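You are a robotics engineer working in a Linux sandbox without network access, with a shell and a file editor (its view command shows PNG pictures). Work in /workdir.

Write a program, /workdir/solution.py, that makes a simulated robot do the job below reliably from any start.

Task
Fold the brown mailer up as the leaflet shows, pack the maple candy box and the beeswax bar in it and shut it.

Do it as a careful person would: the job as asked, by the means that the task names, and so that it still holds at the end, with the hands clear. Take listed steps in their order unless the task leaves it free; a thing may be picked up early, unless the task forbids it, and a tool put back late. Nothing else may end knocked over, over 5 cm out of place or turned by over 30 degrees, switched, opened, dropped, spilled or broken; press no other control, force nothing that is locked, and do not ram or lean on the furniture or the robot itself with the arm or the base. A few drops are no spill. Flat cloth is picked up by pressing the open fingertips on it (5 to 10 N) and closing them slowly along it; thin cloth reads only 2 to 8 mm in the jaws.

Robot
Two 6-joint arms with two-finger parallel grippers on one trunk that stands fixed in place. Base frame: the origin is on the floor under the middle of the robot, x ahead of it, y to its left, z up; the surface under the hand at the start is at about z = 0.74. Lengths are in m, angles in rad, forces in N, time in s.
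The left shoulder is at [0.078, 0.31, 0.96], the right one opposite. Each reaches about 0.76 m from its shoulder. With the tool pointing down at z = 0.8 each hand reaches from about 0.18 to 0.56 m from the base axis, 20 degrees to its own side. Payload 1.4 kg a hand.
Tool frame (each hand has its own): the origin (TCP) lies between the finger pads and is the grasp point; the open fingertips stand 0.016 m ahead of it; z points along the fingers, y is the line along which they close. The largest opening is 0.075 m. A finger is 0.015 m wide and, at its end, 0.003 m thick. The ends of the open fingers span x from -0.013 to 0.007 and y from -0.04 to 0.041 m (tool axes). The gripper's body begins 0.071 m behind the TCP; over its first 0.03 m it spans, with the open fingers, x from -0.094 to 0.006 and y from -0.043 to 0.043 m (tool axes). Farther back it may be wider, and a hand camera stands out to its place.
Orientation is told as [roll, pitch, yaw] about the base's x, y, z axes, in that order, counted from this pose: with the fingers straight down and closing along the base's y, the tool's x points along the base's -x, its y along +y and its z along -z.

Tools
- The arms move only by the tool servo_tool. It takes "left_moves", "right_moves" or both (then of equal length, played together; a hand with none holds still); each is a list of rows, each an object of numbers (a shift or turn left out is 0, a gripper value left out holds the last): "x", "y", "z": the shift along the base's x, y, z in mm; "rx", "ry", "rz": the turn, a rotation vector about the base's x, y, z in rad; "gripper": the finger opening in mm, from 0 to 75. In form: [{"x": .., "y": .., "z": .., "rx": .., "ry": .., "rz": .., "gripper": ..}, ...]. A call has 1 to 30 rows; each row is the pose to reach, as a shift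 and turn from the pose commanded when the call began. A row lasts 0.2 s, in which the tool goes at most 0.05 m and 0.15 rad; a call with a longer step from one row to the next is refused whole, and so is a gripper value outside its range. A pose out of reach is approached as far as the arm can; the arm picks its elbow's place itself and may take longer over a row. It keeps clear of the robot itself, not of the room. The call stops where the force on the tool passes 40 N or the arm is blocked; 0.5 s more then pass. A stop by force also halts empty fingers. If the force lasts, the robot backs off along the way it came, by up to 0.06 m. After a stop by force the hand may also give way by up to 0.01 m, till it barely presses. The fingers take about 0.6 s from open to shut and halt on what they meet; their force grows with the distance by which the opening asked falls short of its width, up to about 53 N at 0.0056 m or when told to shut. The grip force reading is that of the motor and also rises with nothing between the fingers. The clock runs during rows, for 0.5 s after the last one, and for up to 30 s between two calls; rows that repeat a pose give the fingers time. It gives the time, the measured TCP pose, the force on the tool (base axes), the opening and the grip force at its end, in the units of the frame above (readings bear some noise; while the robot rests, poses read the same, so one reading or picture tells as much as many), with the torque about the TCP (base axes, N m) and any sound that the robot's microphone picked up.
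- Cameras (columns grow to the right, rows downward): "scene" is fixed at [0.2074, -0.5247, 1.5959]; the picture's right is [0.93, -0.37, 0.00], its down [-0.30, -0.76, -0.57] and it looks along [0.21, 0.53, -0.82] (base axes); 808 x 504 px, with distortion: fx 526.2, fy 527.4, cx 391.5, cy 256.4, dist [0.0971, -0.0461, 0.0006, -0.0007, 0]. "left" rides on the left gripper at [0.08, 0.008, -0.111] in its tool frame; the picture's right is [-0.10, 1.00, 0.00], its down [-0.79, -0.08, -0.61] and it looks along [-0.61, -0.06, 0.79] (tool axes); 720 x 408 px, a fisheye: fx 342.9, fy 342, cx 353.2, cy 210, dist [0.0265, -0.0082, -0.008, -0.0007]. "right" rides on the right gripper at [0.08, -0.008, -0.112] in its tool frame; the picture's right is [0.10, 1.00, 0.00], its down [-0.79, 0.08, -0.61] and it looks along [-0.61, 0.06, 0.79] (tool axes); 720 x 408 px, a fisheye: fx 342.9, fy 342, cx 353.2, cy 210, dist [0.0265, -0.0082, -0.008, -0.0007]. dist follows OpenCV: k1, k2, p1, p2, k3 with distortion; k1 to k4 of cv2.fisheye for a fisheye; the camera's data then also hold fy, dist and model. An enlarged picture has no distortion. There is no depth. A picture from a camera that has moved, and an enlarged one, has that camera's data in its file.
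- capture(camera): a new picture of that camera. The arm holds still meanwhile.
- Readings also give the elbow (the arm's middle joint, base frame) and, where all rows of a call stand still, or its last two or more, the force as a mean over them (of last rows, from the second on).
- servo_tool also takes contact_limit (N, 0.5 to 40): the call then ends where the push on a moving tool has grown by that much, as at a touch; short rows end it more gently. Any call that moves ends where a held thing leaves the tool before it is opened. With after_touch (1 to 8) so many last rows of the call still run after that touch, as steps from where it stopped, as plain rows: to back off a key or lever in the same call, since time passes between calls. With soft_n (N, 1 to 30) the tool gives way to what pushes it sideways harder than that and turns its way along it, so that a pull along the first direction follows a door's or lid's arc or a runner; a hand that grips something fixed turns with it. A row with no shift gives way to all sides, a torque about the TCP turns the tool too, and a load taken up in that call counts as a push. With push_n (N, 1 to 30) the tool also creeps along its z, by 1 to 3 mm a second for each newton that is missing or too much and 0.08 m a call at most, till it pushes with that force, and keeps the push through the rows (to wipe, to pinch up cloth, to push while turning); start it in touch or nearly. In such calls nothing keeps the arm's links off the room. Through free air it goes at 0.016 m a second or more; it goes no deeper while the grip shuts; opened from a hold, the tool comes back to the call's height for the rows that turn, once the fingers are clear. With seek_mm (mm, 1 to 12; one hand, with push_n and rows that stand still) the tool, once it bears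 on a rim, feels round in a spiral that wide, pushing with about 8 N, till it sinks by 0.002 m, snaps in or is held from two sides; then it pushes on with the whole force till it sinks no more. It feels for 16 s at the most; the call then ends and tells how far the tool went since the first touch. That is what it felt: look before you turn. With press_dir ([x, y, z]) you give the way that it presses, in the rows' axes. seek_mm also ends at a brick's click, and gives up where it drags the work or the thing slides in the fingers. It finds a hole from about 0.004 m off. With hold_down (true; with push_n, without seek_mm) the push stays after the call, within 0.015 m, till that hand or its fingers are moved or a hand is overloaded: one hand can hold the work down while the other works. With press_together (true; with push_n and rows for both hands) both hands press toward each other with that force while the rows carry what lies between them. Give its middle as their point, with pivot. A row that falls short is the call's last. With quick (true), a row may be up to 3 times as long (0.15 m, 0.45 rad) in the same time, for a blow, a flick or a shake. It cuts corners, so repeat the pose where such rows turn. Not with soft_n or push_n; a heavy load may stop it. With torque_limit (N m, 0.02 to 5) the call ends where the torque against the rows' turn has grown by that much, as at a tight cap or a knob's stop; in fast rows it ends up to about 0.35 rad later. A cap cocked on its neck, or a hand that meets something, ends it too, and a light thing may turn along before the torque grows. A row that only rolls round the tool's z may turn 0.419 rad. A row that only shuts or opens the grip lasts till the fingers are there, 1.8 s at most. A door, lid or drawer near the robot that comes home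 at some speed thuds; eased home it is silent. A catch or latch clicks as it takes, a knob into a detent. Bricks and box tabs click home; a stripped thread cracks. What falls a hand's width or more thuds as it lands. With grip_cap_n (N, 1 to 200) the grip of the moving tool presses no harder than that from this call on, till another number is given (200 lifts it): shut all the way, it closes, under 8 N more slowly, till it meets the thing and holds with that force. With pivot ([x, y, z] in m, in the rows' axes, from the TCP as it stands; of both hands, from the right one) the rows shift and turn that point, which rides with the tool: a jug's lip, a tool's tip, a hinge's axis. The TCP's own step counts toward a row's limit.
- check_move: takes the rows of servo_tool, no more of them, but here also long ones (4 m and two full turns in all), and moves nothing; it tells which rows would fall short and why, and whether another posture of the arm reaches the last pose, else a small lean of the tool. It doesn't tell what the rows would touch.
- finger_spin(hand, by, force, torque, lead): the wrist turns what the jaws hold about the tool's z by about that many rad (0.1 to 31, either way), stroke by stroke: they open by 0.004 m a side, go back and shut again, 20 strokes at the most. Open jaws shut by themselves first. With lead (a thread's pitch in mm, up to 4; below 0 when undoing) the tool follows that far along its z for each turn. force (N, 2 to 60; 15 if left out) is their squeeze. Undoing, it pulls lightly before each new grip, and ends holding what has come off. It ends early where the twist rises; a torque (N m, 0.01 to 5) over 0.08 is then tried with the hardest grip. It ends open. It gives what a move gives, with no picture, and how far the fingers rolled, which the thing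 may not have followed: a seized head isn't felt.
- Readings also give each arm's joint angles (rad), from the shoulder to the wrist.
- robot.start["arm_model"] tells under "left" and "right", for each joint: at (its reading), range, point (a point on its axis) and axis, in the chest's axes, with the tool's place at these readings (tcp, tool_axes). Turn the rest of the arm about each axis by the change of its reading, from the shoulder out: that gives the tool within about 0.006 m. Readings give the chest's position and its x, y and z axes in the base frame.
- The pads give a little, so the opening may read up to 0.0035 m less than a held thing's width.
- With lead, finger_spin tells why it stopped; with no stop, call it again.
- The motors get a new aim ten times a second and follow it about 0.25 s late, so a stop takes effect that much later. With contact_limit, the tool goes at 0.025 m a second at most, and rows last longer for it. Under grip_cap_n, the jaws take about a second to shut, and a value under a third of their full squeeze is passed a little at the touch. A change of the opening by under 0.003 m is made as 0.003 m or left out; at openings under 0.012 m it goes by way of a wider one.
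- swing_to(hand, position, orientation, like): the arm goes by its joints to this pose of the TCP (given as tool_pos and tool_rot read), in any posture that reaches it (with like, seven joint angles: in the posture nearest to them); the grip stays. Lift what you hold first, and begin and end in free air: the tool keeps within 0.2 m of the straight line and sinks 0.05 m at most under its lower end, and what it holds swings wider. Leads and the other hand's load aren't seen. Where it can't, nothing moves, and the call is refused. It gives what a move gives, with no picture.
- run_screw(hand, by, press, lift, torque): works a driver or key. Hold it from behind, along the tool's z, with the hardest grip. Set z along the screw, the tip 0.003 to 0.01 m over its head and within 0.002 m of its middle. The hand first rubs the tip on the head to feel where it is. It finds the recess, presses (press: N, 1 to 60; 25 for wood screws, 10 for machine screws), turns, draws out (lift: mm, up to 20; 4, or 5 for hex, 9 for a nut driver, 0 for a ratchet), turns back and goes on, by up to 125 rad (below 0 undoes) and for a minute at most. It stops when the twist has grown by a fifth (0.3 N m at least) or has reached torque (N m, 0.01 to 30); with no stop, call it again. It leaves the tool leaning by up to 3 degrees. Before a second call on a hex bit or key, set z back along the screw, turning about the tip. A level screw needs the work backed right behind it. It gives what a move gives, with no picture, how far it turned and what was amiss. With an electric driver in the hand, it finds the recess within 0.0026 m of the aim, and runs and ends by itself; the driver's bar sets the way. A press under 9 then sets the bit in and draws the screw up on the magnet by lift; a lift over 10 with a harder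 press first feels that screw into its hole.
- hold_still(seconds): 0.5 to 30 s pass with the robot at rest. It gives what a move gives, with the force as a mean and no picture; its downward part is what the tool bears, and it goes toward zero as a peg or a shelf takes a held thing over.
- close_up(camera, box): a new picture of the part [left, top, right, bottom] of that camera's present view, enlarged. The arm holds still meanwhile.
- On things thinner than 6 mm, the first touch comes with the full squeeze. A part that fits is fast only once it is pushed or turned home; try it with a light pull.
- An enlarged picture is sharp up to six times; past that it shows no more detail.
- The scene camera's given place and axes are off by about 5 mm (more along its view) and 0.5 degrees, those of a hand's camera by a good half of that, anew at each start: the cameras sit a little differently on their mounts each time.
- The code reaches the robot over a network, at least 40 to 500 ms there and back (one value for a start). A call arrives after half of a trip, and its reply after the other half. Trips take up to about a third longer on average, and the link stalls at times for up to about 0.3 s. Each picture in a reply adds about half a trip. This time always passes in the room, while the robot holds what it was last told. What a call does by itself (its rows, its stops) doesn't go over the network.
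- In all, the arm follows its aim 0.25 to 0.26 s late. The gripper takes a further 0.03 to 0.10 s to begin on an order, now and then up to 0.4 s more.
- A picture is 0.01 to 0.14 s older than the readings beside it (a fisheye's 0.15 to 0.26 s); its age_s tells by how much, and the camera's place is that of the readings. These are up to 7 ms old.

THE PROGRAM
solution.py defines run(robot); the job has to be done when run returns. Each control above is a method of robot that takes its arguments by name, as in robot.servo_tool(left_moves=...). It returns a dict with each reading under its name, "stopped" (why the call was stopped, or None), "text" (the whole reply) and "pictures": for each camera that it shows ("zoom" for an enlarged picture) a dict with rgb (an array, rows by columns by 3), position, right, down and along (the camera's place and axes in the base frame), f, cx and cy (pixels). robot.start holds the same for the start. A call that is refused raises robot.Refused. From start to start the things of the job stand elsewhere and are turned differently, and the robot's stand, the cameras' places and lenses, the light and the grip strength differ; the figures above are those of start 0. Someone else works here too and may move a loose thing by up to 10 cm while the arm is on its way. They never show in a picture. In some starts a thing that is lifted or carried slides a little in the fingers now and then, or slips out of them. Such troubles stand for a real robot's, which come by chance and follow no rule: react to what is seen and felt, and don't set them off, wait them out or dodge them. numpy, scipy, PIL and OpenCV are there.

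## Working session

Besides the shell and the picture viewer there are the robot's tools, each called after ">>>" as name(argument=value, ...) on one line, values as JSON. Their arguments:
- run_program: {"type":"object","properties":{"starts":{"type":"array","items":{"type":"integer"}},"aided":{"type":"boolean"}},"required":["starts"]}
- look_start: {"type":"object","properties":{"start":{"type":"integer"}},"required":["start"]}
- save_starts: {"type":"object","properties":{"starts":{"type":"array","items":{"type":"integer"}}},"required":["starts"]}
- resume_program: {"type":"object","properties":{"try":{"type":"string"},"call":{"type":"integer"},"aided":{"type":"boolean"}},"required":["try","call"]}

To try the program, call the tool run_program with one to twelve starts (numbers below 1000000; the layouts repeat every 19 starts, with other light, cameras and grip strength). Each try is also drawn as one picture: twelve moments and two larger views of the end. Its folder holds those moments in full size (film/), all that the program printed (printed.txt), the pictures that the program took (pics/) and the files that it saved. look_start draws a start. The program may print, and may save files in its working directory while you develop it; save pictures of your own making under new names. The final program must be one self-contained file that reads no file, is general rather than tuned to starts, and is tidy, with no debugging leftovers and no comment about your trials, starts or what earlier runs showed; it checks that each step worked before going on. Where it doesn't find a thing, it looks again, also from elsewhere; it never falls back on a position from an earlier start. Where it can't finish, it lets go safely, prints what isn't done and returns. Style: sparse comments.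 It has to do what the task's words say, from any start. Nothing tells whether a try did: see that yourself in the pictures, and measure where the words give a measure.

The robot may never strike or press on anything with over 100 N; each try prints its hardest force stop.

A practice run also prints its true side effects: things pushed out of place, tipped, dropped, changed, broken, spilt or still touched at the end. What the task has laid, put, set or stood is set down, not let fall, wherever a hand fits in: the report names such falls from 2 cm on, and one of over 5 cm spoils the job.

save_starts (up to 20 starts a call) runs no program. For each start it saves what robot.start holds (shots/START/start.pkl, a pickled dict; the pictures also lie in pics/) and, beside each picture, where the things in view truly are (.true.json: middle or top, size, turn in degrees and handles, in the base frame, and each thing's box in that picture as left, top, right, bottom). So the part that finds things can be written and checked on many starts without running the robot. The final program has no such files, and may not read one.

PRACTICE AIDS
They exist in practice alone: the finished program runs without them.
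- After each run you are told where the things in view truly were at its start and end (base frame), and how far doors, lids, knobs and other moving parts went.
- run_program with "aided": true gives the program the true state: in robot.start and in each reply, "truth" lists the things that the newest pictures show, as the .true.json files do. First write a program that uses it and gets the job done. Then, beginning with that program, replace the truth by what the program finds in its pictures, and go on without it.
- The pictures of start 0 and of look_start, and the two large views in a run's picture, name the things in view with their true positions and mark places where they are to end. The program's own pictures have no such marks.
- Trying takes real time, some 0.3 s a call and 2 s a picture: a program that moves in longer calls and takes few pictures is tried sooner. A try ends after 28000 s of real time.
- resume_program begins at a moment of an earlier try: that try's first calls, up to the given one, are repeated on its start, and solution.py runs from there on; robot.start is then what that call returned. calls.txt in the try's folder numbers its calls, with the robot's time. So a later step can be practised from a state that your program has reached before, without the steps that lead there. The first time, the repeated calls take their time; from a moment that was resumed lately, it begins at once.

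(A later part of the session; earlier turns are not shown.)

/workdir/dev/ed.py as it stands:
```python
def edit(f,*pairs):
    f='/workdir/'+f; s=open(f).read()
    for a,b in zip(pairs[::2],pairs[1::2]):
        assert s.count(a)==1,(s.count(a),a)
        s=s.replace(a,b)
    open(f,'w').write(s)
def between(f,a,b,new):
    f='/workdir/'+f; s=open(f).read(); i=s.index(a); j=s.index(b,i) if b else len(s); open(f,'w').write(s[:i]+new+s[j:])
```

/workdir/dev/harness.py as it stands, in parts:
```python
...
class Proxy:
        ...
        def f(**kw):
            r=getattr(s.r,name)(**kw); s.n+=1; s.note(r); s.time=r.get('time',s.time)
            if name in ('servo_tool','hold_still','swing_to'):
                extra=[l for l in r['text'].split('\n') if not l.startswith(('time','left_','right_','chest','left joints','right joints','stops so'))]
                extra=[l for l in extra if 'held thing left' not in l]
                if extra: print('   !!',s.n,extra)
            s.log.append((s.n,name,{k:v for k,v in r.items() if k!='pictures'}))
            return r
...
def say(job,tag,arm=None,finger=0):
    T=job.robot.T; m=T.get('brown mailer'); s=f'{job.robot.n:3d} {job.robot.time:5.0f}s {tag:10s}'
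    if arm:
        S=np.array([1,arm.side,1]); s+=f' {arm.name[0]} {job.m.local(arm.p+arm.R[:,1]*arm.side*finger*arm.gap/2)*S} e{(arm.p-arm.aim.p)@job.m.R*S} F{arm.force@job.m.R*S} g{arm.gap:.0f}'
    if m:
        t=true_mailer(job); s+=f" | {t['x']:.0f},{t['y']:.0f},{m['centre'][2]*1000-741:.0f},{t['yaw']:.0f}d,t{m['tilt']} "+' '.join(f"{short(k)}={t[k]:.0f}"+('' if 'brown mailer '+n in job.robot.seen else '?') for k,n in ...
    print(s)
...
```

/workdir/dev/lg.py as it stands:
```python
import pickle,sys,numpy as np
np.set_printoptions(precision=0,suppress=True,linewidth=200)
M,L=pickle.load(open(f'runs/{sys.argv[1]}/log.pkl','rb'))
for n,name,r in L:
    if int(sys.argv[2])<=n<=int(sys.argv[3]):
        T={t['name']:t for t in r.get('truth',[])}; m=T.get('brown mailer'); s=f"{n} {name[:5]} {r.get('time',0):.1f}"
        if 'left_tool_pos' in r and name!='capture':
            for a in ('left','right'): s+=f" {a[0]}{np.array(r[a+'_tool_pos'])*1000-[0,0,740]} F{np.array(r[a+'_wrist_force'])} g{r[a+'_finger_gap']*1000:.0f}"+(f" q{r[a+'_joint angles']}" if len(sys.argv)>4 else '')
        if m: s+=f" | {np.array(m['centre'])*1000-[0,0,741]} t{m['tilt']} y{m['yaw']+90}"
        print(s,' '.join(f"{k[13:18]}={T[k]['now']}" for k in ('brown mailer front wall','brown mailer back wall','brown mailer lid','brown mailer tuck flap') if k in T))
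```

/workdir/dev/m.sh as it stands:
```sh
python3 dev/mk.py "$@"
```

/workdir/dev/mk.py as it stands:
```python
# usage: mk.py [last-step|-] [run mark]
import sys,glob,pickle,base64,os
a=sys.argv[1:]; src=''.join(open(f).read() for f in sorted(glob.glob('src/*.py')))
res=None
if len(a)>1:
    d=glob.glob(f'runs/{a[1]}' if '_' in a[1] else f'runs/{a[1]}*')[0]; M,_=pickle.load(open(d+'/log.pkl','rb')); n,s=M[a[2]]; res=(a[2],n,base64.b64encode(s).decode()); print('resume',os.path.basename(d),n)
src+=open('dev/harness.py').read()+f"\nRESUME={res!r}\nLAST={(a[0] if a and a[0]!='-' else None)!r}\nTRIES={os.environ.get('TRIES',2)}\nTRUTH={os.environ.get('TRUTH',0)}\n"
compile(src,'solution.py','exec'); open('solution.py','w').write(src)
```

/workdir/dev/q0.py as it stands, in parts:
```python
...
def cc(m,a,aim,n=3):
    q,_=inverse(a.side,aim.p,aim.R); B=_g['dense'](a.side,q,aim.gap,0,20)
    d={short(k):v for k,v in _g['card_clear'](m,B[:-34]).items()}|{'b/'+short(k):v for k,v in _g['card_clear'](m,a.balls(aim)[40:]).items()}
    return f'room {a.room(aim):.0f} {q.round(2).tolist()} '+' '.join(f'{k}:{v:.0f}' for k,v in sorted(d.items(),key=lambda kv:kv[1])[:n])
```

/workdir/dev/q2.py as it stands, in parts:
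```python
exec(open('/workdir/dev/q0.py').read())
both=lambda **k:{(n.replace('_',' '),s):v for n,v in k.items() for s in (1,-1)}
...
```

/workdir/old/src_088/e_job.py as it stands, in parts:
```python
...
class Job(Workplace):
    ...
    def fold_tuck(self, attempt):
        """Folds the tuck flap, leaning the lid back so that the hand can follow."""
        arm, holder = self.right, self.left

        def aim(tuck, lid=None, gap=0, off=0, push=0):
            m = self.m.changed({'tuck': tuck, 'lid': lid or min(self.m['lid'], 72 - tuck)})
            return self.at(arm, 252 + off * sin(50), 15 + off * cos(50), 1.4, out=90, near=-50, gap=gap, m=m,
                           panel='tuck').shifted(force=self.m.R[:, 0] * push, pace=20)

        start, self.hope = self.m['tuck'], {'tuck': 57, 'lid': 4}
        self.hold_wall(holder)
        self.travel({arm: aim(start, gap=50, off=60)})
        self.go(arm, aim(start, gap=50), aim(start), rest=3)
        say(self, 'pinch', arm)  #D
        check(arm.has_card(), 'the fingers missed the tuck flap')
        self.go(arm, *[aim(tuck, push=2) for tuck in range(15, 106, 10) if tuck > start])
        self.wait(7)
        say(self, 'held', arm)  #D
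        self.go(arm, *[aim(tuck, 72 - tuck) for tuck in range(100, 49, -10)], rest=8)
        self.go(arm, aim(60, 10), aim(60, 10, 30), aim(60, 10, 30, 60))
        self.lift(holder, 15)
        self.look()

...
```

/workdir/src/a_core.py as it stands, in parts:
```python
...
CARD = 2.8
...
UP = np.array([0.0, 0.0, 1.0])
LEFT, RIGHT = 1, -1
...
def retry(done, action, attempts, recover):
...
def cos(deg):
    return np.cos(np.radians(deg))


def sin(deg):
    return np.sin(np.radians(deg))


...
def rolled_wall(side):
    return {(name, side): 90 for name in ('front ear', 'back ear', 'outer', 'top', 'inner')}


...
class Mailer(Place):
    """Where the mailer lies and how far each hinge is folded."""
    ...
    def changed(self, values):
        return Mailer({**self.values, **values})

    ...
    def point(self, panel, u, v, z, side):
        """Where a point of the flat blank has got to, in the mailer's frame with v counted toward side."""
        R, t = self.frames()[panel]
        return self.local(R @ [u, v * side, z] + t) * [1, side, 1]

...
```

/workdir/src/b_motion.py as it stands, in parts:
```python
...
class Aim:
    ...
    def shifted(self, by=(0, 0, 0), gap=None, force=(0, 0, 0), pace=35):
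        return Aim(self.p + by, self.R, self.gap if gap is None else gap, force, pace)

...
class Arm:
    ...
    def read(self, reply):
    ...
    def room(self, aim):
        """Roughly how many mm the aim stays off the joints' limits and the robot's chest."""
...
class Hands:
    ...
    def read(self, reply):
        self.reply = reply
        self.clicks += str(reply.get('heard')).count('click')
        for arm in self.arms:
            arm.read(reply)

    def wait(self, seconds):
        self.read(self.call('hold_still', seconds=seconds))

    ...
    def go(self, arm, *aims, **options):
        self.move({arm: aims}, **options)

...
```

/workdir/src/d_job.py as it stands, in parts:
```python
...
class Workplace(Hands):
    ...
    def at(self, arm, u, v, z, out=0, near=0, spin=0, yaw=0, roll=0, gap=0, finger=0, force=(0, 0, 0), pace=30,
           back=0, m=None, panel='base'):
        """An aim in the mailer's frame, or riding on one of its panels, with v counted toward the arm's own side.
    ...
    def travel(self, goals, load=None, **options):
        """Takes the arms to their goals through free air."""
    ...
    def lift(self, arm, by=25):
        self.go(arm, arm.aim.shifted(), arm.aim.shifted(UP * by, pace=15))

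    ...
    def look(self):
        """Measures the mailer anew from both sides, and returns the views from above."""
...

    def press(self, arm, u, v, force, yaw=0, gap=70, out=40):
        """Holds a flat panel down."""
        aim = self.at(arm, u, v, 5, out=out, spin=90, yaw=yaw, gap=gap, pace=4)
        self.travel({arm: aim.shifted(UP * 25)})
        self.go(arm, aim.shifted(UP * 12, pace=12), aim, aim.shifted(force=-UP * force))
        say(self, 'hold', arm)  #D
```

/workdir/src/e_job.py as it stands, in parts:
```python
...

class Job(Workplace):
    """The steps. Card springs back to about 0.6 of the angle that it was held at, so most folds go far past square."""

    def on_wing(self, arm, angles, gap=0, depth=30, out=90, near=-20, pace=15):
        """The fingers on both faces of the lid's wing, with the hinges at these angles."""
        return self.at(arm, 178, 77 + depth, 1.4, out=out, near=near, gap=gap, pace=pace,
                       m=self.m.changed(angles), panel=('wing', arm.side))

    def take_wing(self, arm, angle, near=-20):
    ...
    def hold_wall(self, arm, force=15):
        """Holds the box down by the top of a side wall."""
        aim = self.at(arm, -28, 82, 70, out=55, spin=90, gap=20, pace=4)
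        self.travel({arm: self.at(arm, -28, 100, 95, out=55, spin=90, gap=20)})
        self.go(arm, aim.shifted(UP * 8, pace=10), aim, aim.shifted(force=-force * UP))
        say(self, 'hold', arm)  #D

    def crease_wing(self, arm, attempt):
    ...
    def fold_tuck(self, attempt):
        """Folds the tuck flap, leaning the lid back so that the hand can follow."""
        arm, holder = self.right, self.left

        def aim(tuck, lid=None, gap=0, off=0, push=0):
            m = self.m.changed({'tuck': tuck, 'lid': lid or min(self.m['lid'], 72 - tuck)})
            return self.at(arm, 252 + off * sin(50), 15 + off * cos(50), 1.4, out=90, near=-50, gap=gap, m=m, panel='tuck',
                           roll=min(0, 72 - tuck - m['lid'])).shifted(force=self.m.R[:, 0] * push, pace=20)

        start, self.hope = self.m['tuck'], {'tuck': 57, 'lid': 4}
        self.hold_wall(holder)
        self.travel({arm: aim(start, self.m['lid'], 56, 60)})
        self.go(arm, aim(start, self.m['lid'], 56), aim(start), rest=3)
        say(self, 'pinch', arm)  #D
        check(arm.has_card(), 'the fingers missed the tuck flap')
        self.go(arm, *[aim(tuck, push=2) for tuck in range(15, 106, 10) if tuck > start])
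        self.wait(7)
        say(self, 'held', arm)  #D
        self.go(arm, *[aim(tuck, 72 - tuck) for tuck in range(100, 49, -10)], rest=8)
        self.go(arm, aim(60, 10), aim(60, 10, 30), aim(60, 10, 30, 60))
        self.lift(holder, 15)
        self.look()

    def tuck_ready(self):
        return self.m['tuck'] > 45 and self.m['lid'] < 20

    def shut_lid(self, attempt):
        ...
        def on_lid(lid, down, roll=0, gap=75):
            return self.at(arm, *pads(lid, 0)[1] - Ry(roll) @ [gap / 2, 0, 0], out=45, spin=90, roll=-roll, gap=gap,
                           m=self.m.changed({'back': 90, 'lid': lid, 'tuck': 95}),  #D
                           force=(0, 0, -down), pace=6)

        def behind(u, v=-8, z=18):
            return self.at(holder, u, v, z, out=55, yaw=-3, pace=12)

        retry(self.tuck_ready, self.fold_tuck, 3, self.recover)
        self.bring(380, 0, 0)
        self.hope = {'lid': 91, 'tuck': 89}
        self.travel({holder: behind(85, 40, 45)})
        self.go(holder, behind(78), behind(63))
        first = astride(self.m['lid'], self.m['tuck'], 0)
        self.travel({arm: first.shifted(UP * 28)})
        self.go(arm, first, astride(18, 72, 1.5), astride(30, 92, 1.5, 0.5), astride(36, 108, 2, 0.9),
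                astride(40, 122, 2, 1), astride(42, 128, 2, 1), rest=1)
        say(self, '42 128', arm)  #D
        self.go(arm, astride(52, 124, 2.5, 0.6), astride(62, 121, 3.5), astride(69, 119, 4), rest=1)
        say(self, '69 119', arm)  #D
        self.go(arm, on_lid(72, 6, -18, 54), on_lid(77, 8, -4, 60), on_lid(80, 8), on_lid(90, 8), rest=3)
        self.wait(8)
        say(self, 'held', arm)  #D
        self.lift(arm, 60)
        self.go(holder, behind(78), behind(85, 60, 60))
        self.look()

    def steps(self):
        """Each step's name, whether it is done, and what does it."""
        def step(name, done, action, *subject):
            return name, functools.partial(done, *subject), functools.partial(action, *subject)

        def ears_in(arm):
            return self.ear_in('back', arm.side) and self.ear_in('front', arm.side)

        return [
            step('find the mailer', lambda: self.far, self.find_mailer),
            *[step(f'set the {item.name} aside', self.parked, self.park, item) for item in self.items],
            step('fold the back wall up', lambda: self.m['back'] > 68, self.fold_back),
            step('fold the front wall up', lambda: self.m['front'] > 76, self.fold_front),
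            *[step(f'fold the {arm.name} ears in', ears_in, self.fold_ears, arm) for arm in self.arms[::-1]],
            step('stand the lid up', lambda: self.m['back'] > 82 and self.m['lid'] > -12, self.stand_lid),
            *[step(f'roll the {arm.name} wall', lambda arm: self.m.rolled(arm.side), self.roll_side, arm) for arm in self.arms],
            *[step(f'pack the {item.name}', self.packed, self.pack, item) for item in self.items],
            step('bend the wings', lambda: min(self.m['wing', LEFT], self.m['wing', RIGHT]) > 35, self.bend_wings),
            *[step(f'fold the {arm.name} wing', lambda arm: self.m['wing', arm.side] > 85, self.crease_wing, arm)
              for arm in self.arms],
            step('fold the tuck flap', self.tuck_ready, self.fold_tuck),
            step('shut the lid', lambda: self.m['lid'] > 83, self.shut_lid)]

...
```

```bash
cd /workdir && cat dev/q0.py && cat > dev/q1.py <<'E'
exec(open('/workdir/dev/q0.py').read())
m0=Mailer(dict(x=382,y=0,yaw=0,front=89,back=89,lid=54,tuck=49)|rolled_wall(1)|rolled_wall(-1)|{('wing',1):90,('wing',-1):90})
arm=job.right
for x in (370,410):
  for lid in (54,40,23):
    m=m0.changed({'lid':lid,'x':x}); print(x,lid)
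    for roll in (0,-15,-31):
        print('  ',roll,[ (near,round(arm.room(job.at(arm,252,v,1.4,out=90,near=near,gap=56,m=m,panel='tuck',roll=roll)))) for near,v in ((20,50),(0,50),(-10,50),(-20,45),(-30,40),(-40,30),(-50,15))])
E
python3 dev/q1.py
```

```text
import sys,os,json,pickle
exec(open('/workdir/solution.py').read())
_p=open('/workdir/dev/plan.py').read().replace("exec(open('/workdir/src/a_core.py').read())",''); _g=dict(globals()); exec(_p,_g)
class Stub:
    n=0; time=0; T={}
r=Stub(); r.start=pickle.load(open('shots/4/start.pkl','rb')); job=Job(r)
def cc(m,a,aim,n=3):
    q,_=inverse(a.side,aim.p,aim.R); B=_g['dense'](a.side,q,aim.gap,0,20)
    d={short(k):v for k,v in _g['card_clear'](m,B[:-34]).items()}|{'b/'+short(k):v for k,v in _g['card_clear'](m,a.balls(aim)[40:]).items()}
    return f'room {a.room(aim):.0f} {q.round(2).tolist()} '+' '.join(f'{k}:{v:.0f}' for k,v in sorted(d.items(),key=lambda kv:kv[1])[:n])
370 54
   0 [(20, 19), (0, -145), (-10, -194), (-20, -221), (-30, -231), (-40, -221), (-50, -196)]
   -15 [(20, -572), (0, -138), (-10, -165), (-20, -185), (-30, -189), (-40, -165), (-50, -122)]
   -31 [(20, -468), (0, -127), (-10, -119), (-20, -117), (-30, -101), (-40, -59), (-50, -1)]
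370 40
   0 [(20, -560), (0, -100), (-10, -125), (-20, -145), (-30, -151), (-40, -134), (-50, -98)]
   -15 [(20, -467), (0, -88), (-10, -75), (-20, -69), (-30, -55), (-40, -22), (-50, 9)]
   -31 [(20, -402), (0, -72), (-10, -11), (-20, 22), (-30, 22), (-40, 33), (-50, 33)]
370 23
   0 [(20, -440), (0, -38), (-10, -10), (-20, 0), (-30, 18), (-40, 35), (-50, 45)]
   -15 [(20, -383), (0, -24), (-10, 42), (-20, 47), (-30, 47), (-40, 58), (-50, 72)]
   -31 [(20, -338), (0, -10), (-10, 71), (-20, 71), (-30, 79), (-40, 94), (-50, 102)]
410 54
   0 [(20, 10), (0, -104), (-10, -151), (-20, -179), (-30, -194), (-40, -191), (-50, -173)]
   -15 [(20, -549), (0, -98), (-10, -119), (-20, -137), (-30, -145), (-40, -133), (-50, -103)]
   -31 [(20, -457), (0, -87), (-10, -72), (-20, -69), (-30, -59), (-40, -32), (-50, -4)]
410 40
   0 [(20, -535), (0, -65), (-10, -84), (-20, -101), (-30, -110), (-40, -102), (-50, -78)]
   -15 [(20, -453), (0, -54), (-10, -37), (-20, -32), (-30, -22), (-40, -1), (-50, 21)]
   -31 [(20, -389), (0, -41), (-10, 16), (-20, 48), (-30, 49), (-40, 57), (-50, 68)]
410 23
   0 [(20, -422), (0, -12), (-10, 12), (-20, 24), (-30, 37), (-40, 55), (-50, 63)]
   -15 [(20, -366), (0, 0), (-10, 65), (-20, 78), (-30, 75), (-40, 82), (-50, 101)]
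   -31 [(20, -321), (0, 6), (-10, 73), (-20, 102), (-30, 107), (-40, 120), (-50, 133)]
```

```bash
cd /workdir && cat > dev/q1.py <<'E'
exec(open('/workdir/dev/q0.py').read())
m0=Mailer(dict(x=382,y=0,yaw=0,front=89,back=89,lid=54,tuck=49)|rolled_wall(1)|rolled_wall(-1)|{('wing',1):90,('wing',-1):90})
arm=job.right
for x in (375,410):
  for near,roll in ((0,-180),(15,-180),(15,-160),(30,-170)):
    print(x,near,roll)
    for lid in (62,40,15,-10,-30):
        m=m0.changed({'lid':lid,'x':x})
        print('   ',lid,cc(m,arm,job.at(arm,248,45,CARD+4,out=90,near=near,m=m,panel='tuck',roll=roll)))
E
python3 dev/q1.py
```

```text
375 0 -180
    62 room -59 [0.24, 0.97, 2.43, -1.54, 0.24, 1.22] Rw:-3 Rt:1 Ro:2
    40 room -27 [0.22, 0.87, 2.38, -1.54, 0.22, 1.61] Rw:-6 lid:-1 tuck:3
    15 room -1 [0.2, 0.85, 2.24, -1.52, 0.2, 2.04] Rw:-6 lid:-6 tuck:-5
    -10 room -84 [0.18, 0.91, 2.06, -1.4, 0.18, 2.06] Rw:-6 lid:-2 tuck:2
    -30 room -153 [0.17, 1.01, 1.91, -1.35, 0.17, 2.06] Rw:-6 lid:-1 tuck:7
375 15 -180
    62 room -150 [0.26, 1.15, 2.53, -1.54, 0.52, 1.39] Ro:-3 Rfe:1 front:1
    40 room -59 [0.24, 0.85, 2.58, -1.54, 0.5, 1.59] Rw:-5 Rt:22 Ro:22
    15 room 53 [0.21, 0.62, 2.45, -1.23, 0.46, 1.79] tuck:-5 Rw:3 lid:4
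    -10 room 22 [0.18, 0.61, 2.19, -0.67, 0.4, 1.95] tuck:-5 Rw:3 lid:4
    -30 room 3 [0.16, 0.71, 1.92, -0.26, 0.35, 2.04] tuck:-5 Rw:3 lid:4
375 15 -160
    62 room -187 [0.26, 1.21, 2.47, -1.54, 0.49, 1.21] Ro:-2 base:-0 front:1
    40 room -106 [0.24, 0.93, 2.54, -1.54, 0.5, 1.41] Rw:-5 Rt:0 Ro:1
    15 room 4 [0.21, 0.69, 2.45, -1.5, 0.47, 1.63] tuck:-5 Rw:5 lid:5
    -10 room 50 [0.18, 0.64, 2.23, -0.96, 0.43, 1.81] tuck:-5 Rw:5 lid:5
    -30 room 27 [0.16, 0.72, 1.99, -0.56, 0.38, 1.92] tuck:-5 Rw:5 lid:5
375 30 -170
    62 room -228 [0.34, 1.39, 2.52, -1.54, 0.84, 1.34] b/Ro:46 b/base:48 b/front:50
    40 room -133 [0.32, 0.98, 2.71, -1.54, 0.84, 1.51] Ro:-4 Rfe:-3 front:-3
    15 room 29 [0.27, 0.51, 2.64, -1.38, 0.79, 1.68] tuck:-4 Rw:12 lid:16
    -10 room 51 [0.22, 0.41, 2.34, -0.64, 0.7, 1.8] tuck:-4 Rw:12 lid:16
    -30 room 39 [0.19, 0.54, 2.0, -0.13, 0.63, 1.86] tuck:-4 Rw:12 lid:16
410 0 -180
    62 room -33 [0.22, 0.98, 2.3, -1.54, 0.22, 1.22] Rw:-5 tuck:3 lid:3
    40 room -4 [0.2, 0.9, 2.23, -1.54, 0.2, 1.61] Rw:-6 lid:-6 tuck:-4
    15 room 1 [0.18, 0.9, 2.08, -1.41, 0.18, 2.04] Rw:-6 lid:-6 tuck:-5
    -10 room -84 [0.17, 0.97, 1.89, -1.29, 0.17, 2.06] Rw:-6 lid:-2 tuck:2
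    -30 room -153 [0.16, 1.07, 1.73, -1.23, 0.16, 2.06] Rw:-6 lid:-1 tuck:7
410 15 -180
    62 room -121 [0.23, 1.12, 2.41, -1.54, 0.49, 1.4] Ro:-8 Rfe:-7 front:-6
    40 room -32 [0.22, 0.85, 2.44, -1.54, 0.48, 1.59] Rw:-3 tuck:9 lid:14
    15 room 56 [0.19, 0.67, 2.3, -1.12, 0.44, 1.77] tuck:-5 Rw:3 lid:4
    -10 room 26 [0.17, 0.68, 2.02, -0.56, 0.39, 1.92] tuck:-5 Rw:3 lid:4
    -30 room 8 [0.15, 0.8, 1.73, -0.13, 0.34, 2.01] tuck:-5 Rw:3 lid:4
410 15 -160
    62 room -161 [0.23, 1.18, 2.35, -1.54, 0.46, 1.23] Ro:-8 Rfe:-7 front:-7
    40 room -80 [0.22, 0.93, 2.41, -1.54, 0.47, 1.42] Rw:-6 Rt:16 Ro:16
    15 room 26 [0.19, 0.73, 2.3, -1.39, 0.45, 1.62] tuck:-5 Rw:5 lid:5
    -10 room 52 [0.17, 0.71, 2.06, -0.86, 0.41, 1.79] tuck:-5 Rw:5 lid:5
    -30 room 31 [0.15, 0.8, 1.8, -0.45, 0.37, 1.9] tuck:-5 Rw:5 lid:5
410 30 -170
    62 room -198 [0.3, 1.32, 2.42, -1.54, 0.79, 1.36] b/Ro:29 b/base:30 b/front:33
    40 room -102 [0.28, 0.94, 2.59, -1.54, 0.8, 1.52] Rt:-7 Ro:-7 Rfe:-6
    15 room 50 [0.24, 0.56, 2.5, -1.28, 0.76, 1.67] tuck:-4 Rw:12 lid:16
    -10 room 54 [0.2, 0.5, 2.18, -0.55, 0.69, 1.79] tuck:-4 Rw:12 lid:16
    -30 room 44 [0.18, 0.64, 1.82, -0.03, 0.62, 1.84] tuck:-4 Rw:12 lid:16
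```

```bash
cd /workdir && cat > dev/q1.py <<'E'
exec(open('/workdir/dev/q0.py').read())
m0=Mailer(dict(x=382,y=0,yaw=0,front=89,back=89,lid=54,tuck=49)|rolled_wall(1)|rolled_wall(-1)|{('wing',1):90,('wing',-1):90})
arm=job.right
for x in (375,420):
  for out,yaw in ((72,0),(72,15)):
    print(x,out,yaw)
    for lid in (62,54,25,-10,-30):
        m=m0.changed({'lid':lid,'x':x})
        print('   ',lid,cc(m,arm,job.at(arm,*m.point('tuck',252,52,CARD+10,-1),out=out,spin=90,yaw=yaw,m=m)))
E
python3 dev/q1.py
```

```text
375 72 0
    62 room 84 [0.33, 0.32, 2.6, -0.57, 0.45, -0.73] tuck:-4 lid:11 Rw:15
    54 room 83 [0.33, 0.26, 2.56, -0.47, 0.45, -0.74] tuck:-4 lid:14 Rw:17
    25 room 77 [0.29, 0.19, 2.34, -0.12, 0.42, -0.8] tuck:-4 lid:21 Rw:21
    -10 room 71 [0.24, 0.35, 1.98, 0.18, 0.39, -0.9] tuck:-4 Rw:25 lid:27
    -30 room 68 [0.22, 0.5, 1.77, 0.29, 0.38, -0.96] tuck:-3 Rw:25 lid:29
375 72 15
    62 room 49 [0.41, 0.32, 2.81, -1.08, 0.74, -0.37] tuck:-5 lid:19 Rw:23
    54 room 54 [0.41, 0.23, 2.78, -0.95, 0.73, -0.37] tuck:-5 lid:22 Rw:24
    25 room 92 [0.35, 0.08, 2.59, -0.58, 0.68, -0.41] tuck:-5 Rw:25 lid:29
    -10 room 117 [0.28, 0.21, 2.28, -0.35, 0.62, -0.47] tuck:-4 Rw:25 lid:31
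    -30 room 112 [0.25, 0.35, 2.1, -0.29, 0.6, -0.5] tuck:0 Rw:24 lid:32
420 72 0
    62 room 77 [0.29, 0.42, 2.39, -0.39, 0.42, -0.81] tuck:-4 lid:11 Rw:15
    54 room 76 [0.28, 0.38, 2.36, -0.3, 0.42, -0.82] tuck:-4 lid:14 Rw:17
    25 room 73 [0.25, 0.34, 2.14, 0.01, 0.4, -0.87] tuck:-4 lid:21 Rw:21
    -10 room 68 [0.21, 0.51, 1.74, 0.32, 0.38, -0.96] tuck:-4 Rw:25 lid:27
    -30 room 66 [0.19, 0.66, 1.5, 0.44, 0.37, -1.0] tuck:-3 Rw:25 lid:29
420 72 15
    62 room 84 [0.35, 0.39, 2.63, -0.93, 0.68, -0.42] tuck:-5 lid:19 Rw:23
    54 room 90 [0.34, 0.32, 2.6, -0.83, 0.67, -0.42] tuck:-5 lid:22 Rw:24
    25 room 121 [0.3, 0.22, 2.41, -0.51, 0.64, -0.45] tuck:-5 Rw:25 lid:29
    -10 room 112 [0.25, 0.35, 2.08, -0.27, 0.59, -0.5] tuck:-4 Rw:25 lid:31
    -30 room 108 [0.23, 0.49, 1.88, -0.19, 0.57, -0.53] tuck:0 Rw:24 lid:32
```

```bash
cd /workdir && python3 - <<'E'
exec(open('dev/ed.py').read())
edit('src/e_job.py',
'''            return self.at(arm, 252 + off * sin(50), 15 + off * cos(50), 1.4, out=90, near=-50, gap=gap, m=m, panel='tuck',
                           roll=min(0, 72 - tuck - m['lid'])).shifted(force=self.m.R[:, 0] * push, pace=20)
''','''            return self.at(arm, 252 + off * sin(50), 15 + off * cos(50), 1.4, out=90, near=-50, gap=gap, m=m,
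                           panel='tuck').shifted(force=self.m.R[:, 0] * push, pace=20)
''',
'''        self.travel({arm: aim(start, self.m['lid'], 56, 60)})
        self.go(arm, aim(start, self.m['lid'], 56), aim(start), rest=3)
''','''        self.travel({arm: aim(start, gap=50, off=60)})
        self.go(arm, aim(start, gap=50), aim(start), rest=3)
''',
'''    def tuck_ready(self):
        return self.m['tuck'] > 45 and self.m['lid'] < 20
''','''    def open_lid(self, attempt):
        """Lifts a half-shut lid by its tuck flap and leans it back, so that it stays up."""
        def aim(lid, v=52, under=12):
            point = self.m.changed({'lid': lid}).point('tuck', 246, v, CARD + under, RIGHT)
            return self.at(self.right, *point, out=75, spin=90, yaw=15, pace=12)

        start, self.hope = self.m['lid'], {'lid': 0}
        self.hold_wall(self.left)
        self.travel({self.right: aim(start, 110, 20)})
        self.go(self.right, aim(start, under=20), *map(aim, np.linspace(start, -25 - 10 * attempt, 8)))
        self.wait(5)
        say(self, 'opened', self.right)  #D
        self.go(self.right, aim(-5), aim(10), aim(10, 110))
        self.lift(self.left, 15)
        self.look()

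    def flap_steps(self):
        return [*[step(f'fold the {arm.name} wing', lambda arm: self.m['wing', arm.side] > 85, self.crease_wing, arm)
                  for arm in self.arms],
                step('fold the tuck flap', lambda: self.m['tuck'] > 45, self.fold_tuck)]
''',
'''        retry(self.tuck_ready, self.fold_tuck, 3, self.recover)
''','''        retry(lambda: self.m['lid'] < 20, self.open_lid, 3, self.recover)
        for _, done, action in self.flap_steps():
            retry(done, action, 3, self.recover)
        if 'shut' in FAULT and not attempt: astride = (lambda f: lambda lid, tuck, *a: f(lid, min(tuck, 70), *a))(astride)  #D
''',
'''        def step(name, done, action, *subject):
            return name, functools.partial(done, *subject), functools.partial(action, *subject)

''','',
'''            *[step(f'fold the {arm.name} wing', lambda arm: self.m['wing', arm.side] > 85, self.crease_wing, arm)
              for arm in self.arms],
            step('fold the tuck flap', self.tuck_ready, self.fold_tuck),
''','''            *self.flap_steps(),
''',
'''class Job(Workplace):''','''def step(name, done, action, *subject):
    return name, functools.partial(done, *subject), functools.partial(action, *subject)


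class Job(Workplace):''')
edit('dev/mk.py',"TRUTH={os.environ.get('TRUTH',0)}","FAULT={os.environ.get('FAULT','')!r}")
E
FAULT=shut dev/m.sh - 088_start12 tuck
```

```text
resume 088_start12 366
```

>>> resume_program(try="088_start12", call=366, aided=true)

```text
start 12: the program ran to its end; ended at 1059 s after 54 calls; force stops 0; side effects: none; picture: runs/089_start12/film.png
truly, at the start (base frame, m): brown mailer middle [0.307, -0.023, 0.741], turned -106.0 degrees; maple candy box middle [0.472, 0.144, 0.749], turned 35.0 degrees; brown mailer inside top [0.311, -0.024, 0.743], turned -106.0 degrees; beeswax bar middle [0.451, -0.308, 0.748], turned 50.0 degrees; brown mailer right back ear middle [0.358, -0.151, 0.741], turned to 0.0 degrees (shut 90.0, open 0.0); brown mailer right outer wall middle [0.274, -0.139, 0.741], turned to -0.0 degrees (shut 90.0, open 0.0); brown mailer right wall top middle [0.264, -0.172, 0.741], turned to 0.0 degrees (shut 90.0, open 0.0); brown mailer right lid wing middle [0.443, -0.167, 0.741], turned to 0.0 degrees (shut 90.0, open 0.0); brown mailer right inner wall middle [0.255, -0.205, 0.741], turned to 0.0 degrees (shut 90.0, open 0.0); brown mailer back wall middle [0.39, -0.047, 0.741], turned to -0.0 degrees (shut 90.0, open 0.0); brown mailer lid middle [0.47, -0.07, 0.741], turned to -0.0 degrees (shut 90.0, open 0.0); brown mailer right front ear middle [0.196, -0.104, 0.741], turned to -0.0 degrees (shut 90.0, open 0.0); brown mailer tuck flap middle [0.547, -0.093, 0.741], turned to -0.0 degrees (shut 90.0, open 0.0); brown mailer front wall middle [0.226, 0.0, 0.741], turned to 0.0 degrees (shut 90.0, open 0.0); brown mailer left back ear middle [0.419, 0.058, 0.741], turned to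 0.0 degrees (shut 90.0, open 0.0); brown mailer left lid wing middle [0.498, 0.026, 0.741], turned to 0.0 degrees (shut 90.0, open 0.0)
truly, at the end (base frame, m): brown mailer middle [0.355, 0.0, 0.741], turned -82.0 degrees; maple candy box middle [0.353, 0.032, 0.752], turned 6.0 degrees; beeswax bar middle [0.369, -0.031, 0.751], turned 8.0 degrees; brown mailer right lid wing middle [0.38, -0.074, 0.846], turned to 89.7 degrees (shut 90.0, open 0.0); brown mailer left lid wing middle [0.358, 0.078, 0.846], turned to 92.2 degrees (shut 90.0, open 0.0); brown mailer right wall top middle [0.367, -0.084, 0.805], turned to 89.5 degrees (shut 90.0, open 0.0); brown mailer left wall top middle [0.343, 0.085, 0.804], turned to 93.7 degrees (shut 90.0, open 0.0); brown mailer right outer wall middle [0.368, -0.087, 0.773], turned to 89.6 degrees (shut 90.0, open 0.0); brown mailer right inner wall middle [0.367, -0.08, 0.774], turned to 89.8 degrees (shut 90.0, open 0.0); brown mailer left outer wall middle [0.342, 0.088, 0.773], turned to 89.6 degrees (shut 90.0, open 0.0); brown mailer left inner wall middle [0.343, 0.081, 0.773], turned to 85.7 degrees (shut 90.0, open 0.0); brown mailer left front ear middle [0.313, 0.08, 0.772], turned to 89.5 degrees (shut 90.0, open 0.0); brown mailer lid middle [0.39, 0.005, 0.854], turned to 19.0 degrees (shut 90.0, open 0.0); brown mailer tuck flap middle [0.346, -0.001, 0.908], turned to 60.3 degrees (shut 90.0, open 0.0); brown mailer back wall middle [0.408, 0.008, 0.773], turned to 90.6 degrees (shut 90.0, open 0.0); brown mailer front wall middle [0.302, -0.008, 0.773], turned to 89.9 degrees (shut 90.0, open 0.0)
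truly, parts that move: brown mailer right back ear turns from 90 (shut) to 0 (open) degrees: 0 at the start, -29.2 to 161.9 on the way, 89.5 at the end; brown mailer right outer wall turns from 90 (shut) to 0 (open) degrees: -0 at the start, -0 to 90.5 on the way, 89.6 at the end; brown mailer right wall top turns from 90 (shut) to 0 (open) degrees: 0 at the start, -0.4 to 98.1 on the way, 89.5 at the end; brown mailer right lid wing turns from 90 (shut) to 0 (open) degrees: 0 at the start, -24.9 to 153.8 on the way, 89.7 at the end; brown mailer right inner wall turns from 90 (shut) to 0 (open) degrees: 0 at the start, 0 to 108.4 on the way, 89.8 at the end; brown mailer back wall turns from 90 (shut) to 0 (open) degrees: -0 at the start, -0 to 113 on the way, 90.6 at the end; brown mailer lid turns from 90 (shut) to 0 (open) degrees: -0 at the start, -60.6 to 86.6 on the way, 19 at the end; brown mailer right front ear turns from 90 (shut) to 0 (open) degrees: -0 at the start, -10.9 to 165.2 on the way, 89.5 at the end
```

```bash
cd /workdir && cat runs/089_start12/printed.txt | cut -c1-200 | head -30; python3 dev/lg.py 089_start12 380 420 | cut -c1-180 | grep -v captu
```

```text
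370   930s 42 128     r [-17.2   0.7 122.2] e[9.1 0.7 5.3] F[2.7 0.3 3.1] g72 | 390,0,0,1d,t0 front=90? back=91 lid=37 tuck=81 Lfe=90? Lbe=90 Lo=90 Lt=90 Li=90 Lw=92 Rfe=90? Rbe=90 Ro=89? Rt=90 Ri=90 
371   932s 69 119     r [-46.3   6.5  67.1] e[-4.9  6.5 -7.7] F[ 1.6 -0.8  1.5] g72 | 390,0,0,1d,t0 lid=83 tuck=59
373   944s held       r [-31.    3.   70.7] e[7.4 3.  4.8] F[-2.3  2.8 14.5] g75 | 394,1,0,0d,t0 front=91 lid=87 tuck=45
   saw shut 0 0 [ 0.4  0.8 -0. ] 
   RETRY shut_lid 1
383   965s hold       l [-25.8  80.4  71.1] e[ 2.2 -1.6  1.1] F[-0.1  1.  18.2] g20 | 394,1,0,0d,t0 lid=54 tuck=51
386   978s opened     r [ 70.7  54.5 170.3] e[-1.   2.5 -4.9] F[-3.2  0.3 -0.4] g0 | 395,3,5,0d,t3 back=89 lid=-13 tuck=48 Lt=95 Li=85 Ro=92?
   saw shut 1 0 [-0.7  0.9  0.3] 
397  1001s take front l [-54.   45.   32.3] e[-0.5  0.  -2.1] F[0.4 0.9 0.8] g2 | 395,4,1,0d,t0 lid=7 Ro=89?
399  1006s moved      | 378,3,1,0d,t0 front=89
   saw shut 2 0 [-0.6  1.2  0.4] 
409  1031s 42 128     r [  8.   -4.4 120.8] e[11.7 -4.4 20.3] F[-0.3  0.7  5.2] g56 | 359,9,1,-1d,t0 tuck=104
410  1033s 69 119     r [ -4.4 -11.9  94.9] e[ 13.1 -11.9  25.3] F[-2.4  2.6 10.4] g56 | 364,15,11,-2d,t12 lid=54 tuck=96
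412  1045s held       r [10.3 -9.2 96. ] e[48.7 -9.2 30.1] F[-1.6  2.6 16.5] g75 | 370,6,20,11d,t22 tuck=74
   saw shut 3 0 [-0.2  0.7  0.5] 
FAILED shut the step had no effect
420  1058s failed     | 355,0,0,8d,t0 back=91? lid=19? tuck=60?
real 144
                                                                                                                                                                                                        
382 servo 962.8 l[366. 112. 103.] F[-0. -0.  0.] g20 r[ 404. -202.  152.] F[-1. -0. -0.] g75 | [394.   1.   0.] t0 y0.0 front=90.9 back =91.1 lid=53.6 tuck =51.0
383 servo 965.2 l[368.  95.  76.] F[-0.  1. 18.] g20 r[ 404. -202.  152.] F[-2. -0.  0.] g75 | [394.   1.   0.] t0 y0.0 front=90.8 back =90.9 lid=53.6 tuck =51.0
384 servo 968.0 l[368.  95.  76.] F[ 0. -0. 19.] g20 r[ 343. -126.   90.] F[ 0. -1.  1.] g0 | [394.   1.   0.] t0 y0.0 lid=53.6
385 servo 972.7 l[368.  95.  76.] F[ 0. -0. 17.] g20 r[470. -72. 168.] F[-2. -1. -0.] g0 | [395.   2.   5.] t3 y0.0 front=90.6 back =88.6 lid=-13.3 tuck =48.3
386 hold_ 978.3 l[368.  95.  76.] F[ 0. -0. 17.] g20 r[470. -73. 168.] F[-3. -0. -0.] g0 | [395.   3.   5.] t3 y0.0 front=90.6 back =88.6 lid=-13.0 tuck =48.3
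387 servo 981.4 l[369.  93.  75.] F[ 1. -2. 17.] g20 r[ 406. -128.  166.] F[-0.  1. -1.] g0 | [395.   3.   1.] t0 y0.0 front=90.6 back =89.6 lid=7.5 tuck =48.3
388 servo 983.0 l[371.  91.  98.] F[-0.  0. -1.] g20 r[ 404. -128.  165.] F[-1.  1. -1.] g0 | [395.   3.   1.] t0 y0.0 front=90.4423875199349 back =89.66651049393137 lid=7.5 tuck =
389 servo 987.2 l[351. 134. 290.] F[-1.  1. -2.] g75 r[ 350. -137.  285.] F[-1. -3. -2.] g75 | [395.   3.   1.] t0 y0.0 lid=7.5 tuck =48.3
392 servo 990.7 l[407. 201. 152.] F[-1. -0. -0.] g75 r[ 403. -202.  149.] F[-2. -0. -1.] g75 | [395.   3.   1.] t0 y0.0 
395 servo 995.2 l[407. 201. 152.] F[-2. -1.  0.] g75 r[ 386. -214.  123.] F[-1. -1.  2.] g75 | [395.   3.   1.] t0 y0.0 
396 servo 997.9 l[341.  57. 100.] F[-1.  1.  1.] g44 r[ 386. -215.  123.] F[ 0. -0.  2.] g75 | [395.   3.   1.] t0 y0.0 front=90.6 back =89.6 lid=7.3 tuck =48.3
397 servo 1001.2 l[342.  55.  46.] F[0. 1. 1.] g2 r[ 386. -215.  123.] F[0. 0. 0.] g75 | [395.   4.   1.] t0 y0.0 front=90.8 back =89.6 lid=7.2
398 servo 1003.0 l[324.  55.  47.] F[ 2. -1. -2.] g2 r[ 386. -215.  123.] F[ 1. -1.  0.] g75 | [378.   3.   1.] t1 y0.0 front=89.4 back =89.6 lid=7.2
399 servo 1005.5 l[328.  52. 106.] F[ 0.  1. -1.] g36 r[ 386. -215.  123.] F[-0. -1.  1.] g75 | [378.   3.   1.] t0 y0.0 front=89.357335297453 back =89.51753758318125 lid=7.2 tuck 
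400 servo 1009.1 l[338. 133. 290.] F[-1.  2. -1.] g75 r[ 338. -138.  287.] F[-0.  0. -1.] g75 | [378.   3.   1.] t0 y0.0 lid=7.2 tuck =48.3
403 servo 1012.6 l[392. 199. 150.] F[-1. -1. -1.] g75 r[ 393. -202.  149.] F[-2.  0.  0.] g75 | [378.   3.   1.] t0 y0.0 
406 servo 1020.7 l[460.  56.  53.] F[-1. -0.  1.] g0 r[ 393. -202.  150.] F[-1. -0. -0.] g75 | [378.   3.   1.] t0 y0.0 front=89.4 back =89.6 lid=7.2
407 servo 1022.8 l[441.   8.  29.] F[ 3.  0. -2.] g0 r[ 393. -202.  150.] F[-2.  0. -0.] g75 | [377.   3.   1.] t0 y1.0 front=89.4 back =89.6 lid=7.2
408 servo 1026.3 l[442.   8.  29.] F[ 3. -0. -2.] g0 r[418. -11. 226.] F[-3. -1. -1.] g72 | [377.   3.   1.] t0 y1.0 back =89.6 lid=7.2 tuck =48.3
409 servo 1031.2 l[442.   7.  29.] F[ 2. -0. -2.] g0 r[388.  -9. 123.] F[-0. -1.  5.] g56 | [359.   9.   1.] t0 y-1.0 back =89.8 lid=7.6 tuck =103.9
410 servo 1033.2 l[443.   7.  29.] F[ 2.  0. -2.] g0 r[372.  -2.  89.] F[-2. -3. 10.] g56 | [364.  15.  11.] t12 y-2.0 front=89.8 back =87.8 lid=53.6 tuck =95.7
411 servo 1036.5 l[451.   8.  28.] F[ 4.  0. -2.] g0 r[386.  -6.  96.] F[-2. -2. 18.] g75 | [370.   6.  20.] t22 y11.0 front=89.8 back =87.8 lid=53.3 tuck =74.2
412 hold_ 1045.1 l[451.   8.  28.] F[ 4.  1. -2.] g0 r[386.  -6.  96.] F[-2. -3. 16.] g75 | [370.   6.  20.] t22 y11.0 front=89.9 back =87.7 lid=53.4 tuck =74.2
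413 servo 1047.0 l[449.   8.  28.] F[ 2. -1. -2.] g0 r[353. -13. 137.] F[ 1.  0. -1.] g75 | [356.   1.   0.] t0 y9.0 front=89.9 back =90.6 lid=21.2 tuck =60.4
414 servo 1049.4 l[466.  76.  72.] F[ 1. -0. -1.] g0 r[351. -13. 137.] F[ 1.  1. -1.] g75 | [356.   1.   0.] t0 y9.0 front=89.96285112706141 back =90.61560526813305 lid=22.9 tuck =
415 servo 1054.8 l[334. 138. 291.] F[ 1. -1.  0.] g75 r[ 337. -135.  288.] F[ 0. -0. -0.] g75 | [355.   0.   0.] t0 y8.0 lid=19.0 tuck =60.3
418 servo 1058.3 l[387. 202. 151.] F[-2. -1.  0.] g75 r[ 390. -198.  150.] F[-1. -0.  0.] g75 | [355.   0.   0.] t0 y8.0 
```

```bash
cd /workdir && for d in runs/087_* runs/088_start1[13]; do grep -A4 "= tuck" $d/printed.txt | grep -v saw | cut -c11-150; echo; done
```

```text
 = tuck     | 381,-4,1,1d,t0 back=91? lid=4 tuck=55
 42 128     r [ -5.4  -0.  103.5] e[-1.7 -0.   3. ] F[ 0.9 -1.   1.6] g44 | 388,-2,1,0d,t0 lid=47 tuck=122 Lw=88
 69 119     r [-11.8  -4.6  79.5] e[ 5.6 -4.6  9.8] F[-1.1  0.3  7.4] g50 | 395,1,0,-1d,t0 lid=65 tuck=114
 held       r [-22.6   8.4  65.6] e[15.8  8.4 -0.3] F[-1.9  3.9 13.2] g75 | 392,-3,0,-1d,t0 lid=92 tuck=88
 = shut     | 391,-2,0,-1d,t0 



 = tuck     | 377,-2,0,0d,t0 back=91? lid=4? tuck=57?
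 42 128     r [ -6.2  -1.  103.4] e[-2.5 -1.   2.9] F[ 0.3 -0.9  1.5] g44 | 385,1,0,-1d,t0 lid=48 tuck=120
 69 119     r [-20.2  -5.8  73.9] e[-2.7 -5.8  4.2] F[-0.9  2.2  8.5] g50 | 390,1,0,-1d,t0 front=91 lid=72 tuck=104
 held       r [-23.6   6.8  65.7] e[14.8  6.8 -0.2] F[-1.   3.8 12.5] g75 | 393,0,0,-1d,t0 lid=92 tuck=88
 = shut     | 393,1,0,-1d,t0 front=89?

 = tuck     | 373,-1,0,-2d,t0 back=91? lid=4 tuck=54
 42 128     r [ -5.2  -0.2 103.6] e[-1.5 -0.2  3.1] F[ 1.5 -1.7  2.4] g46 | 378,2,0,-2d,t0 lid=46 tuck=123 Lw=88
 69 119     r [-14.7  -5.3  80. ] e[ 2.8 -5.3 10.4] F[-2.2  3.3 10.3] g52 | 383,5,0,-3d,t0 lid=65 tuck=115
 held       r [-28.    8.1  65.5] e[10.4  8.1 -0.4] F[-2.6  5.1 15. ] g75 | 383,3,0,-3d,t0 lid=92 tuck=88
 = shut     | 382,6,0,-3d,t0 

 = tuck     | 389,-5,0,-1d,t0 back=90? lid=5? tuck=56?
 42 128     r [ -9.9  -1.  101.9] e[-6.2 -1.   1.4] F[-0.1 -0.6  3. ] g45 | 399,-2,0,-2d,t0 lid=52 tuck=115
 69 119     r [-18.9  -5.7  74.5] e[-1.4 -5.7  4.9] F[-1.1  0.1  6. ] g51 | 404,-3,0,-2d,t0 lid=71 tuck=104
 held       r [-29.2   9.2  65.7] e[ 9.2  9.2 -0.2] F[-1.   4.  14.7] g75 | 407,-3,0,-1d,t0 lid=92 tuck=88
 = shut     | 407,-2,0,-1d,t0 

 = tuck     | 380,8,0,0d,t0 back=91? lid=4? tuck=56?
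 42 128     r [ -3.5   0.5 104.6] e[0.2 0.5 4.2] F[ 0.  -1.1  0.6] g44 | 388,11,0,-1d,t0 lid=45 tuck=123
 69 119     r [-12.6  -4.4  81.4] e[ 4.9 -4.4 11.7] F[-1.7  3.1  9.9] g53 | 394,15,0,-1d,t0 lid=67 tuck=113
 held       r [-27.7   7.3  65.6] e[10.7  7.3 -0.3] F[-1.5  4.6 15.5] g74 | 395,13,0,-1d,t0 lid=92 tuck=88

 = tuck     | 386,-1,0,-2d,t0 back=91? lid=4 tuck=57 Lt=93
 42 128     r [ -3.8  -0.9 103. ] e[-0.1 -0.9  2.5] F[-0.2 -0.2  2.2] g44 | 393,2,1,-2d,t0 lid=46 tuck=125
 69 119     r [-13.5  -5.1  80.4] e[ 4.  -5.1 10.7] F[-1.7  3.3 10.6] g53 | 398,3,0,-3d,t0 lid=64 tuck=115 Rw=88
 held       r [-25.5   8.4  65.7] e[12.9  8.4 -0.2] F[-2.9  5.6 16.9] g74 | 400,3,0,-3d,t0 lid=92 tuck=88
```

```bash
cd /workdir && python3 - <<'E'
exec(open('dev/ed.py').read())
edit('src/e_job.py',
'''        def behind(u, v=-8, z=18):
            return self.at(holder, u, v, z, out=55, yaw=-3, pace=12)

''','',
'''        self.travel({holder: behind(85, 40, 45)})
        self.go(holder, behind(78), behind(63))
''','''        self.bear(holder, self.at(holder, -5, 84.5, 69, out=45), 13)
''',
'''        self.go(holder, behind(78), behind(85, 60, 60))
''','''        self.lift(holder, 15)
''',
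'''        aim = self.at(arm, -28, 82, 70, out=55, spin=90, gap=20, pace=4)
        self.travel({arm: self.at(arm, -28, 100, 95, out=55, spin=90, gap=20)})
        self.go(arm, aim.shifted(UP * 8, pace=10), aim, aim.shifted(force=-force * UP))
        say(self, 'hold', arm)  #D
''','''        self.bear(arm, self.at(arm, -28, 82, 70, out=55, spin=90, gap=20), force)
''')
between('src/d_job.py','    def press(self',None,'''    def bear(self, arm, aim, force):
        """Comes down on the aim from its own side and keeps pressing."""
        self.travel({arm: aim.shifted(self.m.R @ [0, 15 * arm.side, 25])})
        self.go(arm, aim.shifted(UP * 10, pace=10), aim.shifted(pace=4), aim.shifted(force=-UP * force))
        say(self, 'hold', arm)  #D

    def press(self, arm, u, v, force, yaw=0, gap=70, out=40):
        """Holds a flat panel down."""
        self.bear(arm, self.at(arm, u, v, 5, out=out, spin=90, yaw=yaw, gap=gap), force)
''')
E
FAULT=shut dev/m.sh - 088_start12 tuck; LIM=0 python3 dev/dry.py
```

```text
resume 088_start12 366Traceback (most recent call last):
  File "/workdir/dev/dry.py", line 55, in <module>
    try: step[2](0)
         ~~~~~~~^^^
  File "<string>", line 1532, in shut_lid
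  File "<string>", line 1507, in flap_steps
TypeError: 'tuple' object is not callable
```

>>> resume_program(try="088_start12", call=366, aided=true)

```text
start 12: the program ran to its end; ended at 1033 s after 43 calls; force stops 0; side effects: none; picture: runs/090_start12/film.png
truly, at the start (base frame, m): brown mailer middle [0.307, -0.023, 0.741], turned -106.0 degrees; maple candy box middle [0.472, 0.144, 0.749], turned 35.0 degrees; brown mailer inside top [0.311, -0.024, 0.743], turned -106.0 degrees; beeswax bar middle [0.451, -0.308, 0.748], turned 50.0 degrees; brown mailer right back ear middle [0.358, -0.151, 0.741], turned to 0.0 degrees (shut 90.0, open 0.0); brown mailer right outer wall middle [0.274, -0.139, 0.741], turned to -0.0 degrees (shut 90.0, open 0.0); brown mailer right wall top middle [0.264, -0.172, 0.741], turned to 0.0 degrees (shut 90.0, open 0.0); brown mailer right lid wing middle [0.443, -0.167, 0.741], turned to 0.0 degrees (shut 90.0, open 0.0); brown mailer right inner wall middle [0.255, -0.205, 0.741], turned to 0.0 degrees (shut 90.0, open 0.0); brown mailer back wall middle [0.39, -0.047, 0.741], turned to -0.0 degrees (shut 90.0, open 0.0); brown mailer lid middle [0.47, -0.07, 0.741], turned to -0.0 degrees (shut 90.0, open 0.0); brown mailer right front ear middle [0.196, -0.104, 0.741], turned to -0.0 degrees (shut 90.0, open 0.0); brown mailer tuck flap middle [0.547, -0.093, 0.741], turned to -0.0 degrees (shut 90.0, open 0.0); brown mailer front wall middle [0.226, 0.0, 0.741], turned to 0.0 degrees (shut 90.0, open 0.0); brown mailer left back ear middle [0.419, 0.058, 0.741], turned to 0.0 degrees (shut 90.0, open 0.0); brown mailer left lid wing middle [0.498, 0.026, 0.741], turned to 0.0 degrees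 (shut 90.0, open 0.0)
truly, at the end (base frame, m): brown mailer right wall top middle [0.394, -0.086, 0.805], turned to 89.6 degrees (shut 90.0, open 0.0); brown mailer right lid wing middle [0.391, -0.078, 0.817], turned to 89.9 degrees (shut 90.0, open 0.0); brown mailer left wall top middle [0.389, 0.084, 0.805], turned to 89.5 degrees (shut 90.0, open 0.0); brown mailer left lid wing middle [0.386, 0.075, 0.817], turned to 92.1 degrees (shut 90.0, open 0.0); brown mailer right outer wall middle [0.394, -0.089, 0.773], turned to 89.6 degrees (shut 90.0, open 0.0); brown mailer left outer wall middle [0.389, 0.088, 0.773], turned to 89.6 degrees (shut 90.0, open 0.0); brown mailer lid middle [0.402, 0.0, 0.835], turned to 53.1 degrees (shut 90.0, open 0.0); brown mailer tuck flap middle [0.333, -0.002, 0.859], turned to 50.5 degrees (shut 90.0, open 0.0); brown mailer front wall middle [0.338, -0.002, 0.773], turned to 90.6 degrees (shut 90.0, open 0.0); leaflet middle [0.706, -0.058, 0.873], turned -94.0 degrees
truly, parts that move: brown mailer right back ear turns from 90 (shut) to 0 (open) degrees: 0 at the start, 0 to 0 on the way, 0 at the end; brown mailer right outer wall turns from 90 (shut) to 0 (open) degrees: -0 at the start, -0 to 89.6 on the way, 89.6 at the end; brown mailer right wall top turns from 90 (shut) to 0 (open) degrees: 0 at the start, 0 to 89.7 on the way, 89.6 at the end; brown mailer right lid wing turns from 90 (shut) to 0 (open) degrees: 0 at the start, 0 to 90.1 on the way, 89.9 at the end; brown mailer right inner wall turns from 90 (shut) to 0 (open) degrees: 0 at the start, 0 to 89.8 on the way, 89.8 at the end; brown mailer back wall turns from 90 (shut) to 0 (open) degrees: -0 at the start, -0 to 91.2 on the way, 90.8 at the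 end; brown mailer lid turns from 90 (shut) to 0 (open) degrees: -0 at the start, -15.3 to 86.6 on the way, 53.1 at the end; brown mailer right front ear turns from 90 (shut) to 0 (open) degrees: -0 at the start, -0 to 89.7 on the way, 89.6 at the end
```

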